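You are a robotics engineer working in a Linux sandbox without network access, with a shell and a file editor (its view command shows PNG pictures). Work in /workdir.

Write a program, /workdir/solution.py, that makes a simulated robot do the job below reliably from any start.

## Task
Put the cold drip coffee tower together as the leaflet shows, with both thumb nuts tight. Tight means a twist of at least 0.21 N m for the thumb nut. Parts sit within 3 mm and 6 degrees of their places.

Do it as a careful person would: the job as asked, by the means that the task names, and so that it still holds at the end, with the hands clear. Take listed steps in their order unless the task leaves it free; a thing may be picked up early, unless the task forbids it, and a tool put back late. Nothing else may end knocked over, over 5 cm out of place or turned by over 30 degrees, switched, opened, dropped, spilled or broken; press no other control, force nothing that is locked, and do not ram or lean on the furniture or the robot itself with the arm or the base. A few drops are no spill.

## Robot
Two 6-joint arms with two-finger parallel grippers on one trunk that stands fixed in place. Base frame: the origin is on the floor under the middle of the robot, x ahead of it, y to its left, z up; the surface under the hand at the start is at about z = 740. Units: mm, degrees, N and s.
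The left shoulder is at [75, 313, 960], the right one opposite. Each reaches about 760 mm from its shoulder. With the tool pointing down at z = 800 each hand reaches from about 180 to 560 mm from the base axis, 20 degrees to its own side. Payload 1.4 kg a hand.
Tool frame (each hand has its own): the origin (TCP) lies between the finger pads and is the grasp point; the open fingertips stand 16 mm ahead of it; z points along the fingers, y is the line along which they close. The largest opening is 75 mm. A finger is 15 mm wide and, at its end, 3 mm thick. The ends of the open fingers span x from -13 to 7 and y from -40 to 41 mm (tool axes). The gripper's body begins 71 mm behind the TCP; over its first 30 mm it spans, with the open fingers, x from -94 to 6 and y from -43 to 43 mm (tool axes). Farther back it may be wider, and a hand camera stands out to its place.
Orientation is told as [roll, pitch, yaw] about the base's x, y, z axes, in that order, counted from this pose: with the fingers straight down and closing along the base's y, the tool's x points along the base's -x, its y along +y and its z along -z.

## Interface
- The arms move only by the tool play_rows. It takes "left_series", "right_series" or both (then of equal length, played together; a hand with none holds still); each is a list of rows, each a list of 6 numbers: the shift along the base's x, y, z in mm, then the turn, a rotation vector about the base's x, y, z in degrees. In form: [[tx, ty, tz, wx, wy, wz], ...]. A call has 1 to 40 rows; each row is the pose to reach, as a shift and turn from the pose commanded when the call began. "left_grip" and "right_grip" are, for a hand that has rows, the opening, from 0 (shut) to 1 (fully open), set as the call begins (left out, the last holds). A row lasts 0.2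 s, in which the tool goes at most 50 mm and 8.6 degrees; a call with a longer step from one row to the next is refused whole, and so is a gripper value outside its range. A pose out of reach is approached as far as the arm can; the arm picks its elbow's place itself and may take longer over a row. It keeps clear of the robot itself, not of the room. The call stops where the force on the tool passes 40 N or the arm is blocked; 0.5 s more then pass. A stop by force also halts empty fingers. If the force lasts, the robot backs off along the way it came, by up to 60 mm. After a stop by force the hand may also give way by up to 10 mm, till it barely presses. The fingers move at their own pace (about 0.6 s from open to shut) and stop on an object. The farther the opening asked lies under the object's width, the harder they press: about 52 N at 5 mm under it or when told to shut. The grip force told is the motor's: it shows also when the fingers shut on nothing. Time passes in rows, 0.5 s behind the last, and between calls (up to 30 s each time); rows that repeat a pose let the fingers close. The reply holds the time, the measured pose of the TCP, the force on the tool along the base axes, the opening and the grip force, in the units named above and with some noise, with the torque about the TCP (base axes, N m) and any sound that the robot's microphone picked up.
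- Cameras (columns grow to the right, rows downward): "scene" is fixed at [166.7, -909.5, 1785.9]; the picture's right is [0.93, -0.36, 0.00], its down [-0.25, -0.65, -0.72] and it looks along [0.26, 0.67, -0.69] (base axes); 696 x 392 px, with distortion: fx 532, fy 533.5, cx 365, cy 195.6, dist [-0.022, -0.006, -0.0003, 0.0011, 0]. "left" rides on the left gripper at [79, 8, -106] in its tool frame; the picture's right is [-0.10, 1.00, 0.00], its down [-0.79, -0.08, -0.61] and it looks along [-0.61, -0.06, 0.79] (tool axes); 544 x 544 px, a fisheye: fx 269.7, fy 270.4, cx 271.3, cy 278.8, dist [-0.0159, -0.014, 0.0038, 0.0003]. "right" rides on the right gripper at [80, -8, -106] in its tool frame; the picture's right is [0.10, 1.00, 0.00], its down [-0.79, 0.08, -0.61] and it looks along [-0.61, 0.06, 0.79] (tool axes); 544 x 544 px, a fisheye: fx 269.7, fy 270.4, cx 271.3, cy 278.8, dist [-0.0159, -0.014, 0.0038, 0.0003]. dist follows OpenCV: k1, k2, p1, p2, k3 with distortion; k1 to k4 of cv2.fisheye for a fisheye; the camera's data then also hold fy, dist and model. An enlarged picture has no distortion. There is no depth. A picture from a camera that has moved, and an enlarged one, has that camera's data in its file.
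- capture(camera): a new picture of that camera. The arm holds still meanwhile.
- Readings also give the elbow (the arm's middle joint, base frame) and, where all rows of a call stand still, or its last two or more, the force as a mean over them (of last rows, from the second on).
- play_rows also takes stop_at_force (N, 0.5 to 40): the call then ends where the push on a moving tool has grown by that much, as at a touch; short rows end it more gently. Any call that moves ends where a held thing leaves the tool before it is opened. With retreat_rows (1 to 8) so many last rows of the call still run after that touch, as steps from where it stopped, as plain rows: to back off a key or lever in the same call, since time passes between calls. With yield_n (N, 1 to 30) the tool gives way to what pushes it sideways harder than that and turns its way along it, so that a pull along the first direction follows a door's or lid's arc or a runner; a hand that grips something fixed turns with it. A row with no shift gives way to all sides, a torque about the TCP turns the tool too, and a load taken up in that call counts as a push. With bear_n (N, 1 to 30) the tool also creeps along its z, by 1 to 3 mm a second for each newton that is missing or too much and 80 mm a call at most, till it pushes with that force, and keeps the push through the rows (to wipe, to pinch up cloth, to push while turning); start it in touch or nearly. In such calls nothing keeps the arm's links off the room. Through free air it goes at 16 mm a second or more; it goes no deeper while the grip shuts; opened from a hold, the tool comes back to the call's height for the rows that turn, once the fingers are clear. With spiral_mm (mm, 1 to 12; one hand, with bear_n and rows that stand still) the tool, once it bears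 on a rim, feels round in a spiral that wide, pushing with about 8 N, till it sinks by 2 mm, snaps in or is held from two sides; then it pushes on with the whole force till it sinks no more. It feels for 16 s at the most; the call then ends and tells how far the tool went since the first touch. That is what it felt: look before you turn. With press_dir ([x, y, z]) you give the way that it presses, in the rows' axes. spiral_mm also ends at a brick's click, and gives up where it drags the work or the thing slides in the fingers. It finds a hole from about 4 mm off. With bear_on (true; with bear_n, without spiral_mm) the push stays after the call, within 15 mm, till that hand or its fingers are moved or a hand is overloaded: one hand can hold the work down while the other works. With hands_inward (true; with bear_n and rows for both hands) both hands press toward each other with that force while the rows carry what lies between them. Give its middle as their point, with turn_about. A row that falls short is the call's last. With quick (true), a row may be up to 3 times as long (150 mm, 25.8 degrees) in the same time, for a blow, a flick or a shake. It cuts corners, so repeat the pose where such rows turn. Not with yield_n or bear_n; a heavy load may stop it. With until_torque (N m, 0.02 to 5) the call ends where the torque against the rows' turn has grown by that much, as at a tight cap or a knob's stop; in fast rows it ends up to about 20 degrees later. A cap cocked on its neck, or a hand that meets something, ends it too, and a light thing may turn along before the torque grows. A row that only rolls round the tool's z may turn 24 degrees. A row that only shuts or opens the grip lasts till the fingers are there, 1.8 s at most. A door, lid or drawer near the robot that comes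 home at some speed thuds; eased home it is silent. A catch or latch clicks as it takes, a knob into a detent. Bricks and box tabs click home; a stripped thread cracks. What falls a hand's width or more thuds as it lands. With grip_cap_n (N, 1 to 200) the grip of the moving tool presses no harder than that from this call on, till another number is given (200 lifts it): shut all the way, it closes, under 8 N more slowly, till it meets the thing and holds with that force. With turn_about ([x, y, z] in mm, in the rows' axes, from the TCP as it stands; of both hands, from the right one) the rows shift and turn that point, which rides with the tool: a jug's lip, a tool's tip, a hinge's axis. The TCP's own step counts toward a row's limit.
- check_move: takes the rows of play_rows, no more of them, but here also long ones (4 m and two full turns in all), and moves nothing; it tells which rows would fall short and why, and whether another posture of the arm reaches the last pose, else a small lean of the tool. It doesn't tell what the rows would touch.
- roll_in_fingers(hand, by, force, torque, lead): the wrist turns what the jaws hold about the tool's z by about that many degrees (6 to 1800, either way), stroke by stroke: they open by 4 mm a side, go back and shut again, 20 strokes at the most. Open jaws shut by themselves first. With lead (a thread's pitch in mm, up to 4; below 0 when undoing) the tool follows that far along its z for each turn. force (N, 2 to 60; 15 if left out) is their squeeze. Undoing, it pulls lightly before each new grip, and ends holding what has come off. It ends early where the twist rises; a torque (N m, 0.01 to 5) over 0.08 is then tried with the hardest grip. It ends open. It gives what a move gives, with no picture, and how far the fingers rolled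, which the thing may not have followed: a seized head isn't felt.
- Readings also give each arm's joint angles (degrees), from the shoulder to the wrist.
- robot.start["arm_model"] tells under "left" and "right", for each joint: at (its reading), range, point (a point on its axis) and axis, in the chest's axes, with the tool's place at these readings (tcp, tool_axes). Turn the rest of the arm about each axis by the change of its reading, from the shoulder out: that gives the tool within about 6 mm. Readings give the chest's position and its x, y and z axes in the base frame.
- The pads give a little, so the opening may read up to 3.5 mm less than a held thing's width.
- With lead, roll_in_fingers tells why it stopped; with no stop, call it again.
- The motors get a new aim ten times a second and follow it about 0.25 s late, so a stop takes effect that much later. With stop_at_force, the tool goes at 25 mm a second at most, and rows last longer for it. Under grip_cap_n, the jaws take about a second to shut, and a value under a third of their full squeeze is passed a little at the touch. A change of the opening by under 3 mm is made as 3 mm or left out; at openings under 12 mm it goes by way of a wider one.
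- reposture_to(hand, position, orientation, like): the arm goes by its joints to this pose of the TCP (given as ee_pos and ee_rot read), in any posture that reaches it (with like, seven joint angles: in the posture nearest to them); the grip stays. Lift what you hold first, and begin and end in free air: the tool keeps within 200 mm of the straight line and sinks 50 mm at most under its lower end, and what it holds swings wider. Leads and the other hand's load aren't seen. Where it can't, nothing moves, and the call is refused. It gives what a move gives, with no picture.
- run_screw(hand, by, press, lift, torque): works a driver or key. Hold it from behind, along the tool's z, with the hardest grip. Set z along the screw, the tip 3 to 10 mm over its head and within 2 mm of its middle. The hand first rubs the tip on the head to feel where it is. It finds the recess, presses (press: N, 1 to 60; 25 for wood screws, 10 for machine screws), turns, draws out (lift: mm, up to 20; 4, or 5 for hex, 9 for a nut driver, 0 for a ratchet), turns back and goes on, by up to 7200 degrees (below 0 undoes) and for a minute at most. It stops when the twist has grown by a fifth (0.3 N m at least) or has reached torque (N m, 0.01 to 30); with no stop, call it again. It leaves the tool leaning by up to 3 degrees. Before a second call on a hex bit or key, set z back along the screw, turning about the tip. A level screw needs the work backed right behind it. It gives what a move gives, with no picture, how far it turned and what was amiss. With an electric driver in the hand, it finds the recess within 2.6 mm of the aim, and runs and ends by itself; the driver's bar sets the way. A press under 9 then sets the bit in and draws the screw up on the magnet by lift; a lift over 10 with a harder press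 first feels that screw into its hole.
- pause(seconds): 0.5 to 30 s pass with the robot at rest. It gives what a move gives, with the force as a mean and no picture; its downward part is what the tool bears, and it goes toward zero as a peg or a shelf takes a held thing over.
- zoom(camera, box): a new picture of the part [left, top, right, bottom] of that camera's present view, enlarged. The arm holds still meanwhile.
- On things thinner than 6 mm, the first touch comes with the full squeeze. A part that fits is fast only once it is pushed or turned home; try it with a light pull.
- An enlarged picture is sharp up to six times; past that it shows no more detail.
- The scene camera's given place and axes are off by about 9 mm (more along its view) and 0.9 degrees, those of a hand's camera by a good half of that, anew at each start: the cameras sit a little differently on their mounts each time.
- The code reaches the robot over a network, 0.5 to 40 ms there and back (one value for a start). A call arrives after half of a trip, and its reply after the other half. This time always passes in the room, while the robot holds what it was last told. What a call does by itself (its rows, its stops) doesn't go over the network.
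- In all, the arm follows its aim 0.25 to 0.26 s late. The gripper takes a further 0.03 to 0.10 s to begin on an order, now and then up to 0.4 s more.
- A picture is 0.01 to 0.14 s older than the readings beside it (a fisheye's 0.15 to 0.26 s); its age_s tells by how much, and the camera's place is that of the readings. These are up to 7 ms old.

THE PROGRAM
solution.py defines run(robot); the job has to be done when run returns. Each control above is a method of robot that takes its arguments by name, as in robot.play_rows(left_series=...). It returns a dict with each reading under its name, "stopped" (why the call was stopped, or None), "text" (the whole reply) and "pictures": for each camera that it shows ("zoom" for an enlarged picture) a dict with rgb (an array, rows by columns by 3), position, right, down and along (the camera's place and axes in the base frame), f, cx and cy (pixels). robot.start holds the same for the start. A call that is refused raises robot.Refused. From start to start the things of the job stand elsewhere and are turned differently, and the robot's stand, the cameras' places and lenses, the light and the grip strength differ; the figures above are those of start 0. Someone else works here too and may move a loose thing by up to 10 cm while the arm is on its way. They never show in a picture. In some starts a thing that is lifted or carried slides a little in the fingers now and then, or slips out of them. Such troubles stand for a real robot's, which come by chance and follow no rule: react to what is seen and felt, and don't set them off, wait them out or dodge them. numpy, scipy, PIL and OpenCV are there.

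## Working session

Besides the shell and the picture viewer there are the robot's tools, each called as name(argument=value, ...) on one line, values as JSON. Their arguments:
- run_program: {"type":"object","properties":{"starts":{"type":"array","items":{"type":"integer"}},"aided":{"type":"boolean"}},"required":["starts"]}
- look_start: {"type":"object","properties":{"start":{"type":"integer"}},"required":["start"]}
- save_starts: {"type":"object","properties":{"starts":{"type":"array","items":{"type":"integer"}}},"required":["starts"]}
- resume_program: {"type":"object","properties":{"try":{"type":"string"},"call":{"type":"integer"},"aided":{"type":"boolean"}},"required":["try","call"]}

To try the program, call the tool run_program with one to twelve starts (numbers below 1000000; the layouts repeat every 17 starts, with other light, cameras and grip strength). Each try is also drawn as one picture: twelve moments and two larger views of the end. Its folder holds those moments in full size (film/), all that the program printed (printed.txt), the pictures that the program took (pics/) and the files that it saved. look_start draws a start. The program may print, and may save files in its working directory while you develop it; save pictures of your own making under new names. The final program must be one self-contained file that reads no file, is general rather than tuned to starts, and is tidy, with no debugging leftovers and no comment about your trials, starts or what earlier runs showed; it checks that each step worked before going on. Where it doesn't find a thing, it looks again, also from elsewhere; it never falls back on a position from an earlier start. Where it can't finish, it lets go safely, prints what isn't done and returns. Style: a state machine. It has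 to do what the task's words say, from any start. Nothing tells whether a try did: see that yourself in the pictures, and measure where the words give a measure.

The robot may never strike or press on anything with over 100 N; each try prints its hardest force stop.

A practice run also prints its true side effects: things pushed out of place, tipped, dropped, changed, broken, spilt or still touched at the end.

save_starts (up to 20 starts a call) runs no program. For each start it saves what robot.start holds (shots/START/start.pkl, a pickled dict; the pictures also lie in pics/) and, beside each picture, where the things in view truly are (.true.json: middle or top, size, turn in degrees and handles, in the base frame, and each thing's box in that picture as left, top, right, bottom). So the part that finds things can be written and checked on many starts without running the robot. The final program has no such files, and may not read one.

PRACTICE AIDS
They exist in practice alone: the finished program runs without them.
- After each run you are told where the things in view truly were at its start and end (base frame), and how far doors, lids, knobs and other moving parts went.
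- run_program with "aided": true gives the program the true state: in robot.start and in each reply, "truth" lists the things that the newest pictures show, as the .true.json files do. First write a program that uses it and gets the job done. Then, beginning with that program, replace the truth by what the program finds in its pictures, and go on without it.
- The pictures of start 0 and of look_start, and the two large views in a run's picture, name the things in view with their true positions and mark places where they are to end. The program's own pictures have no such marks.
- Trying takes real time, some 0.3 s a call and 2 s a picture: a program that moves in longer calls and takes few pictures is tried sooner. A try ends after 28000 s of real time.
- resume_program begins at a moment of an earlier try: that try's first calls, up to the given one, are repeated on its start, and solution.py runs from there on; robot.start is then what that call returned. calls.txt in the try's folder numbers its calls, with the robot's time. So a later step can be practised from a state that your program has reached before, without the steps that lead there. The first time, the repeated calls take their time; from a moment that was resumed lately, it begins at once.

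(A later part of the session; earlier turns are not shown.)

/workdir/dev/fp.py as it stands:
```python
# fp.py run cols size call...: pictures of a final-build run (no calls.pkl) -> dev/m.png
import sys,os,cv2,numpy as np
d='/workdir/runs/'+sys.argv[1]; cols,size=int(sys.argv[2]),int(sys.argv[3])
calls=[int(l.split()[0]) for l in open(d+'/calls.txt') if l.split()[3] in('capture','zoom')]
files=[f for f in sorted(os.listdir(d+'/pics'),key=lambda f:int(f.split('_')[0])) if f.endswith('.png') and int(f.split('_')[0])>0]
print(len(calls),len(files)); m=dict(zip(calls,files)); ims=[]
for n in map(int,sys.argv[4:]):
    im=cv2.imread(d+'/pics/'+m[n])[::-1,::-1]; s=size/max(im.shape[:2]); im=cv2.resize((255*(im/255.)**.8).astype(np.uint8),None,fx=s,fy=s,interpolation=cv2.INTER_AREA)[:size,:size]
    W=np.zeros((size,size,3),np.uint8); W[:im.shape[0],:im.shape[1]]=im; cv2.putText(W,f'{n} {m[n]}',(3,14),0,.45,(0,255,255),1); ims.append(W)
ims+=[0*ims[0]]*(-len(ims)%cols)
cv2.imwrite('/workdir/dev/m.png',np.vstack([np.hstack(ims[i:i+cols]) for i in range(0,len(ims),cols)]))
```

```bash
cd /workdir; for d in runs/061_*; do echo "$d printed=$(wc -c < $d/printed.txt) pauses: $(grep pause $d/calls.txt | awk '{print $1"@"$2}' | tr '\n' ' ')"; done; awk '$4=="capture" && $2>850 {printf "%s:%s ", $1,$2}' runs/061_start1013/calls.txt; echo; sed -n '/^class NutTurner/,/^class State/p' solution.py; grep -n "def screw\|def tighten\|def start_thread\|def run_down" solution.py
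```

```text
runs/061_start1013 printed=0 pauses: 191@162.9 736@668.6 
runs/061_start1014 printed=0 pauses: 
runs/061_start1015 printed=0 pauses: 
runs/061_start1016 printed=0 pauses: 
runs/061_start1017 printed=0 pauses: 129@78.4 1052@896.2 
988:850.6 1000:867.3 1004:867.6 1015:873.6 1019:873.9 1028:877.3 1032:877.6 1042:882.0 1046:882.4 1053:884.0 1057:884.4 1077:904.2 1081:904.6 1089:911.0 1101:931.2 1105:931.5 1113:936.1 1117:936.5 1123:938.1 1127:938.4 1146:958.6 1150:959.0 1163:972.9 1174:990.4 1181:993.3 1188:995.2 1196:1002.5 1209:1034.6 1213:1034.9 1223:1040.0 1227:1040.3 1243:1055.2 1247:1055.6 1257:1063.0 1272:1083.2 1276:1083.6 1286:1089.3 1290:1089.7 1306:1114.7 1310:1115.0 1332:1184.2 1336:1184.6 1357:1248.6 1361:1248.9 1383:1311.1 1387:1311.5 1408:1374.9 1412:1375.2 1425:1394.3 1429:1394.7 1472:1432.1 1476:1432.5 1486:1459.5 1495:1470.6 1511:1491.8 1521:1507.6 1525:1508.0 1538:1510.9 1542:1511.3 1559:1517.8 1563:1518.2 1571:1520.9 1575:1521.3 1598:1546.9 1602:1547.3 1623:1617.6 1627:1618.0 1649:1689.1 1653:1689.5 1675:1756.0 1679:1756.4 1699:1828.5 1703:1828.8 1713:1845.3 1717:1845.7 1782:1903.8 1786:1904.1 1795:1911.0 1810:1935.3 1814:1935.6 1827:1941.5 1831:1941.8 1850:1957.0 1854:1957.4 1864:1966.8 1875:1981.9 1879:1982.3 1889:1985.4 1893:1985.8 1908:1995.1 1912:1995.5 
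class NutTurner:
    def __init__(self, room, hands):
        self.room, self.hands = room, hands
        self.alarm = 0.1

    @staticmethod
    def stroke_from(arm, tool, seat):
        """The poses of the longest clockwise stroke that the joints allow, this one among them."""
        tools = about_rod(seat, np.arange(180, -180, -3)) @ tool
        joints = arm.solve(np.stack([tools, raised(tools, 25)]))
        good = (joint_room(joints) > [[4], [2]]).all(0) & (np.abs(joints[0, :, 5]) < 80)
        middle = np.where(good, np.abs(joints[0, :, 5]), np.inf).argmin()
        tools, good = (np.roll(a, len(good) // 2 - middle, 0) for a in (tools, good))
        runs = np.cumsum(~good)
        return tools[good & (runs == runs[len(good) // 2])]

    def start(self, arm, place):
        """Sets the held nut on the rod and turns it in. Tells whether it withstands a light pull."""
        hands, carry = self.hands, arm.lag
        self.alarm, hands.eyes.pushed = 0.1, 1.0
        tools = self.stroke_from(arm, hands.tool_for(arm, raised(place, -2)), place[:3, 3])
        if len(tools) < 12:
            raise Setback("the thumb nut has turned too far in the fingers")
        for height in (11, 8, 4, -2):
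            arm.slide(hands.tool_for(arm, raised(place, height)), 0.2,
                      lag=np.r_[arm.lag[:2], carry[2], arm.lag[3:]])
        tools = tools[norm(difference(tools, arm.tool)).argmin():]
        for part in np.array_split(tools, min(4, len(tools))):
            arm.follow(arm.solve(part), 0.4, lag=carry)
            if abs(arm.lag[5] - carry[5]) > 4:
                break
        before = arm.tool
        arm.slide(before, 0.2, lag=carry + pushing(-12))
        risen = difference(arm.tool, before)[2]
        if risen < 4:
            arm.slide(before, 0.2, lag=pushing(0))
            hands.forget_held(arm)
            arm.grip(NUT_OPENING)
        return risen < 4

    def stroke(self, arm, seat):
        """The poses of a stroke with the fingers around the nut."""
        strokes = [self.stroke_from(arm, drawn_back(pose(facing(0, pitch), seat + UP * 11.5), 10), seat)
                   for pitch in (15, 25, 35, 45)]
        return max(strokes, key=lambda stroke: min(len(stroke), 40))

    @staticmethod
    def turn_open(arm, tools, at, **options):
        now = norm(difference(tools, arm.tool)).argmin()
        arm.follow(arm.solve(tools[np.linspace(now, at, abs(now - at) + 1).astype(int)]), **options)

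    def grip_anew(self, arm, tools, at, force):
        """Turns the open hand to a pose of the stroke and shuts it there."""
        self.turn_open(arm, tools, at, lag=pushing(0))
        arm.settle(tools[at], 1.2, 2)
        arm.grip(0, grip_cap_n=force)
        if abs(arm.opening - 27) > 4:
            raise Setback("the fingers have missed the thumb nut")

    @staticmethod
    def let_go(arm):
        arm.slide(arm.tool, 0.3, lag=pushing(0))
        arm.grip(NUT_OPENING)

    def run_down(self, arm, seat):
        """Gives the nut one stroke. Tells whether it ran free to the end."""
        tools = self.stroke(arm, seat)
        self.grip_anew(arm, tools, 0, 14)
        free = arm.follow(arm.solve(tools), 0.6, until_torque=self.alarm)
        self.let_go(arm)
        return free

    def tighten(self, arm, seat):
        """Turns the nut on in small steps. Tells whether it has become tight."""
        tools, idle, twists = self.stroke(arm, seat), [], []
        start = max(len(tools) // 2 - 6, 0)
        self.turn_open(arm, tools, start, lag=pushing(0))
        for _ in range(12):
            idle.append(self.turn_a_little(arm))
        self.grip_anew(arm, tools, start, 200)
        arm.slide(arm.tool, 0.3, lag=pushing(8))  # or else the light tower may turn along
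        while len(twists) < 45 and not (len(twists) > 2 and np.mean(twists[-3:]) > TIGHT):
            twists.append(self.turn_a_little(arm) - np.median(idle[3:]))
        self.let_go(arm)
        self.hands.eyes.pushed = 3.0
        return np.mean(twists[-3:]) > TIGHT - 0.05

    @staticmethod
    def turn_a_little(arm):
        """Gives the twist that the arm reads then, its own friction included."""
        arm.play(np.array([nudged(arm.aim, [0, 0, 0, 0, 0, -1.2], [0, 0, 10])] * 2))
        return arm.moment[2]


# ----------------------------------------------------------------------------------------------
# The job, as a state machine.
# ----------------------------------------------------------------------------------------------

# The leaflet's order. A part sits at (+-x, 0, z) on the last one of its support's shape, and has
# to be let down from `entry` over that place.
Step = namedtuple("Step", "shape support x z entry")
STEPS = [
    Step(CARAFE, BASE, 0, PLATE, 7.4),
    *[Step(SLEEVE, BASE, ROD_X, PLATE, 204)] * 2,
    Step(SHELF, BASE, 0, 108, 118),
    Step(CUP, SHELF, 0, -10, SPIGOT),
    Step(SIEVE, CUP, 0, 26, 30),
    *[Step(SLEEVE, BASE, ROD_X, 120, 106)] * 2,
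    Step(SHELF, BASE, 0, 206, 20),
    *[Step(NUT, BASE, ROD_X, 218, 8)] * 2,
    Step(TANK, SHELF, 0, -10, SPIGOT),
    Step(LID, TANK, 0, 77, 5),
]

# Where a hand looks from: x, y, z, course and pitch.
OVER_MIDDLE, BESIDE_TOWER = (345, 110, 1020, -15, 20), (290, 150, 1040, -35, 30)
OVER_TABLE = [OVER_MIDDLE, (480, 170, 1010, 20, 20), (470, 450, 1000, -20, 20), PARKING]
MOST_SETBACKS, MOST_MOVES, MOST_SEARCHES, MOST_PULLS, MOST_STROKES = 12, 12, 5, 7, 45


class State(Enum):
2588:    def run_down(self, arm, seat):
2596:    def tighten(self, arm, seat):
2939:    def tighten_nut(self):
```

View /workdir/runs/061_start1013/film.png

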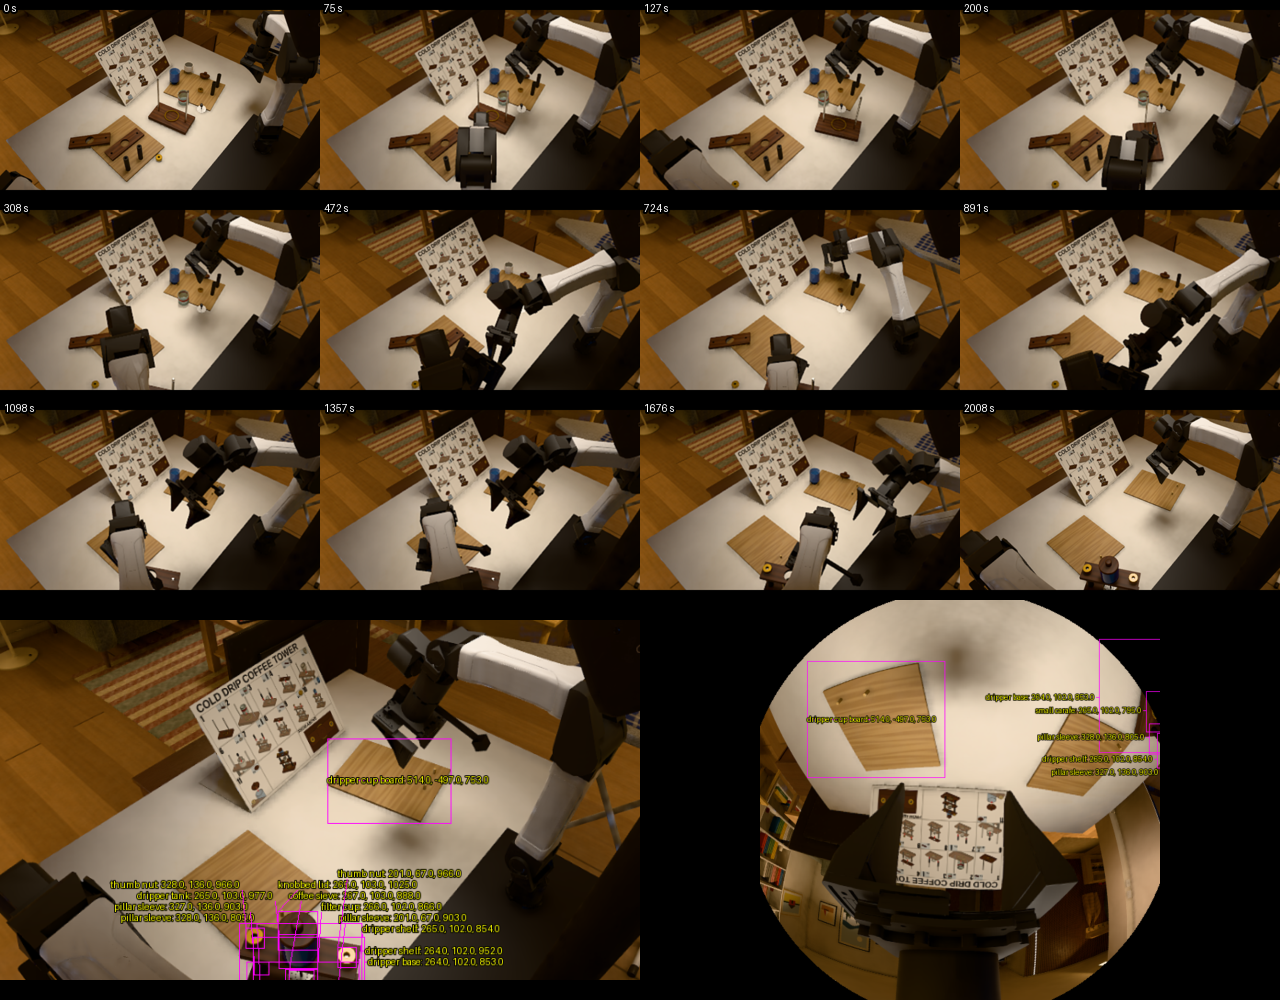

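```bash
cd /workdir && python3 dev/fp.py 061_start1013 4 300 1306 1425 1472 1476 1598 1713 1782 1786 && cp dev/m.png dev/m2.png; grep -n "STATIONS\|def misplacement" -A3 solution.py | head -50; for p in "061_start1013 191" "061_start1013 736" "061_start1017 129" "061_start1017 1052"; do set -- $p; echo "== $1 $2"; awk -v n=$2 '$1>=n-22 && $1<=n+18 && $4!="zoom" && $4!="check_move" {printf "%s:%s:%s ", $1,$2,substr($4,1,4)}' runs/$1/calls.txt; echo; done
```

```text
958 958
2425:    def misplacement(self):
2426-        """Up to 1 is good enough. A base that is right at a board's edge may be resting on it."""
2427-        return off_work_place(self.station) + 1.8 * (self.room_gauge()(self.station) < 1)
2428-
== 061_start1013 191
173:136.1:play 175:138.3:play 176:138.3:capt 180:142.7:play 182:145.2:play 183:149.9:play 184:149.9:capt 187:151.1:play 188:152.8:play 189:155.5:play 190:161.9:play 191:162.9:paus 192:164.0:play 193:165.6:play 194:169.5:play 195:170.4:play 197:174.6:play 198:176.1:play 200:178.2:play 201:178.2:capt 206:181.8:play 208:184.0:play 209:184.0:capt 
== 061_start1013 736
719:624.2:play 720:625.2:play 721:626.1:play 722:627.4:play 723:628.9:play 724:630.5:play 725:639.0:play 726:640.3:play 727:641.8:play 728:650.4:play 729:651.7:play 730:653.3:play 731:661.9:play 732:663.2:play 733:664.6:play 734:666.1:play 735:667.6:play 736:668.6:paus 737:669.6:play 738:671.1:play 740:672.0:play 741:672.1:capt 745:672.4:capt 751:674.7:play 752:675.6:play 753:676.5:play 754:677.5:play 
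== 061_start1017 129
119:64.6:play 120:68.7:play 121:68.7:capt 123:70.6:play 124:72.1:play 125:73.0:play 126:74.4:play 127:75.7:play 128:77.4:play 129:78.4:paus 131:81.3:play 132:81.3:capt 138:86.9:play 139:88.5:play 140:88.5:capt 146:91.4:play 147:91.4:capt 
== 061_start1017 1052
1032:876.2:capt 1038:879.0:play 1040:883.3:play 1041:884.4:play 1042:884.4:capt 1044:886.3:play 1045:887.8:play 1046:888.7:play 1047:889.7:play 1048:890.6:play 1049:891.9:play 1050:893.2:play 1051:895.2:play 1052:896.2:paus 1054:898.6:play 1055:899.8:play 1056:899.8:capt 1062:902.9:play 1063:902.9:capt 1070:907.0:play 
```

View /workdir/dev/m2.png

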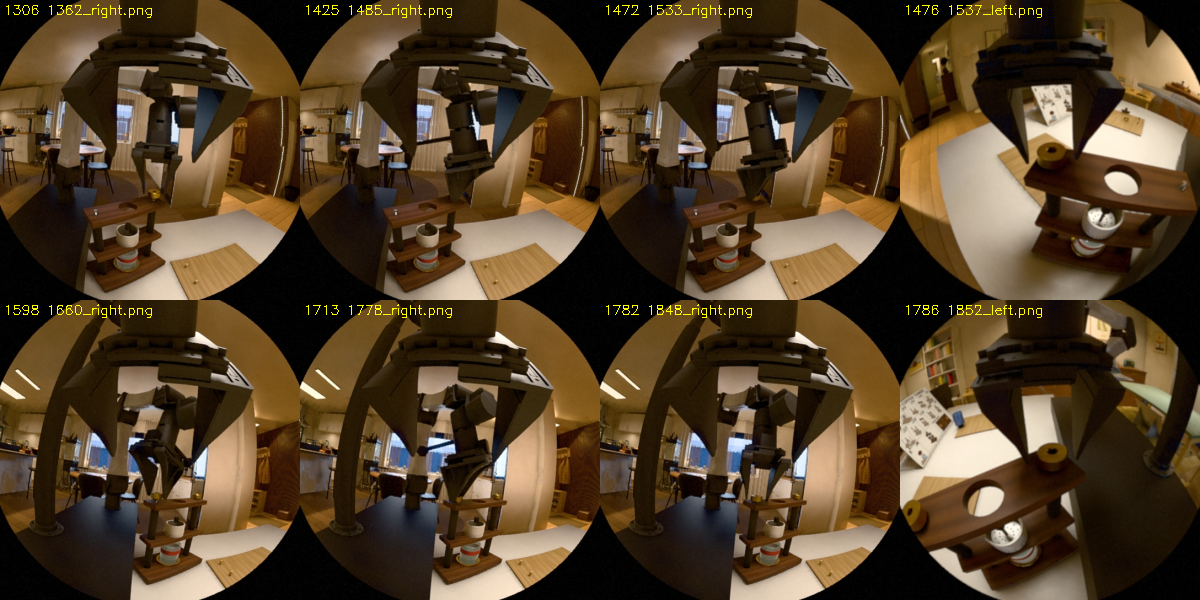

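```bash
cd /workdir && python3 dev/fp.py 061_start1017 4 310 121 122 132 140 1042 1043 1056 1063 && cp dev/m.png dev/m2.png && python3 dev/fp.py 061_start1013 4 310 184 201 741 745 && python3 - <<'E'
import cv2,numpy as np
cv2.imwrite('/workdir/dev/m.png',np.vstack([cv2.imread('/workdir/dev/m2.png'),cv2.imread('/workdir/dev/m.png')]))
E
sed -n '/    def take(self, thing, move/,/def forget_held/p' solution.py | head -80; md5sum solution.py final_053.py
```

```text
863 863
958 958
    def take(self, thing, move, lift):
        arm, grip, shape = move.arm, move.grip, thing.shape
        self.reach_for(thing, move)
        inside = grip.opening < grip.width
        if inside:  # down to what the shelf lies on: a shallow grip in the hole does not last
            arm.slide(raised(arm.tool, -8), 0.2)
        before = arm.tool
        arm.grip(SPREAD if inside else 0, grip_cap_n=SPREADING_FORCE if inside else 200)
        if abs(arm.opening - grip.width + 1) > 4.5 or (inside and (arm.tool - before)[2, 3] > 3):
            arm.grip(grip.opening)
            arm.slide(looking(arm.tool, grip), 0.4, lag=pushing(0))
            thing.lost = True
            raise Setback(f"the fingers have missed the {shape.name}")
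        thing.in_hand, thing.in_tower = inverse(arm.tool) @ thing.pose, None
        thing.grip, arm.held = grip, thing
        if lift:
            arm.slide(raised(arm.tool, lift), 0.3)

    def drag(self, thing, move):
        """Pulls a shelf over the table with the fingertips in its hole."""
        arm = move.arm
        self.reach_for(thing, move)
        thing.lost = True
        arm.slide(shift((move.put - move.take)[:3, 3]) @ arm.tool, 0.2)
        thing.pose = move.goal.pose
        arm.slide(raised(arm.tool, 50), 0.4, lag=pushing(0))

    def tool_for(self, arm, place):
        """The pose of the hand that brings what it holds to the place."""
        thing = arm.held
        return nearest_turn(thing.shape, place, arm.tool @ thing.in_hand) @ inverse(thing.in_hand)

    @staticmethod
    def forget_held(arm):
70b3df1ab452e058c6386e0c59ea71c5  solution.py
70b3df1ab452e058c6386e0c59ea71c5  final_053.py
```

View /workdir/dev/m.png

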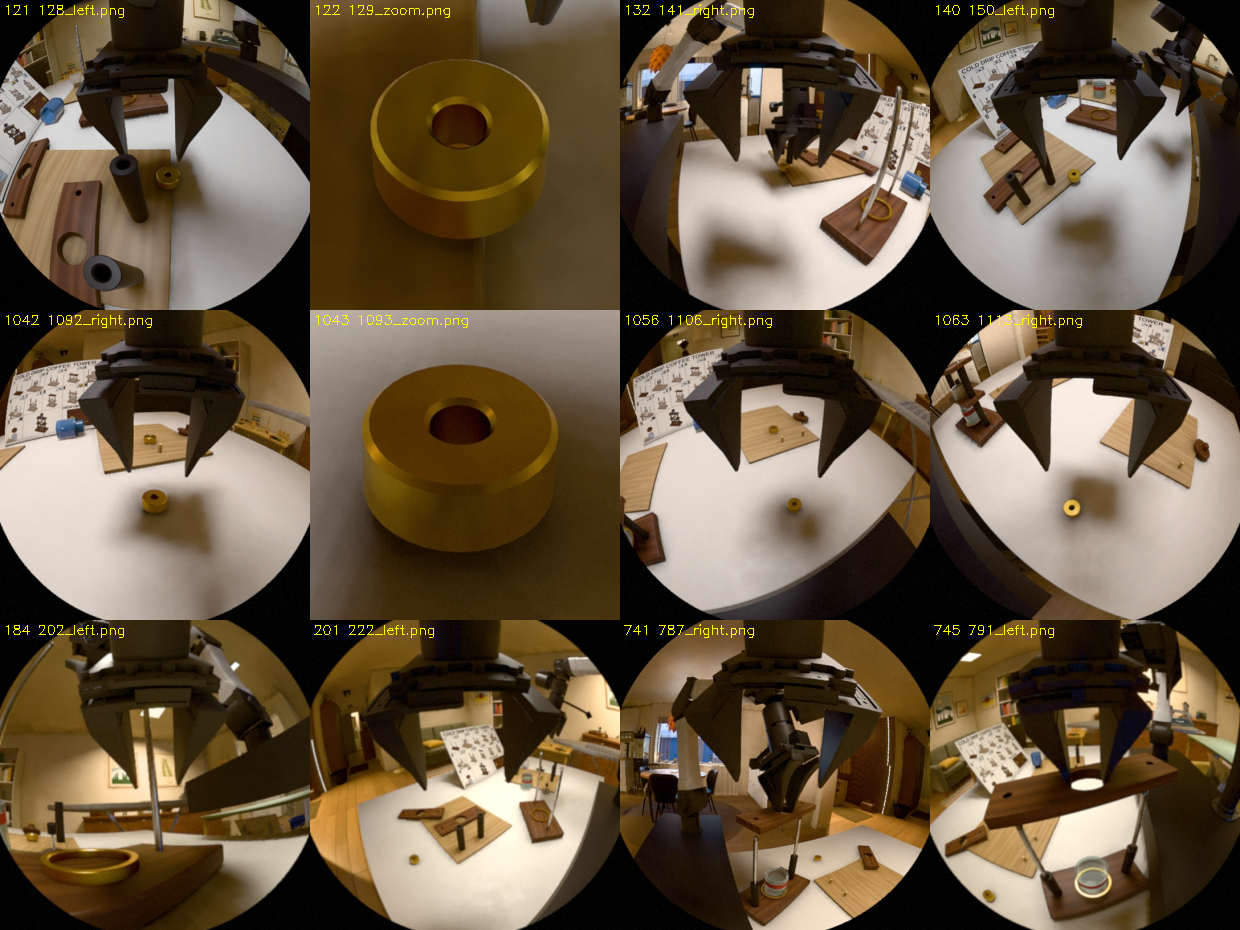

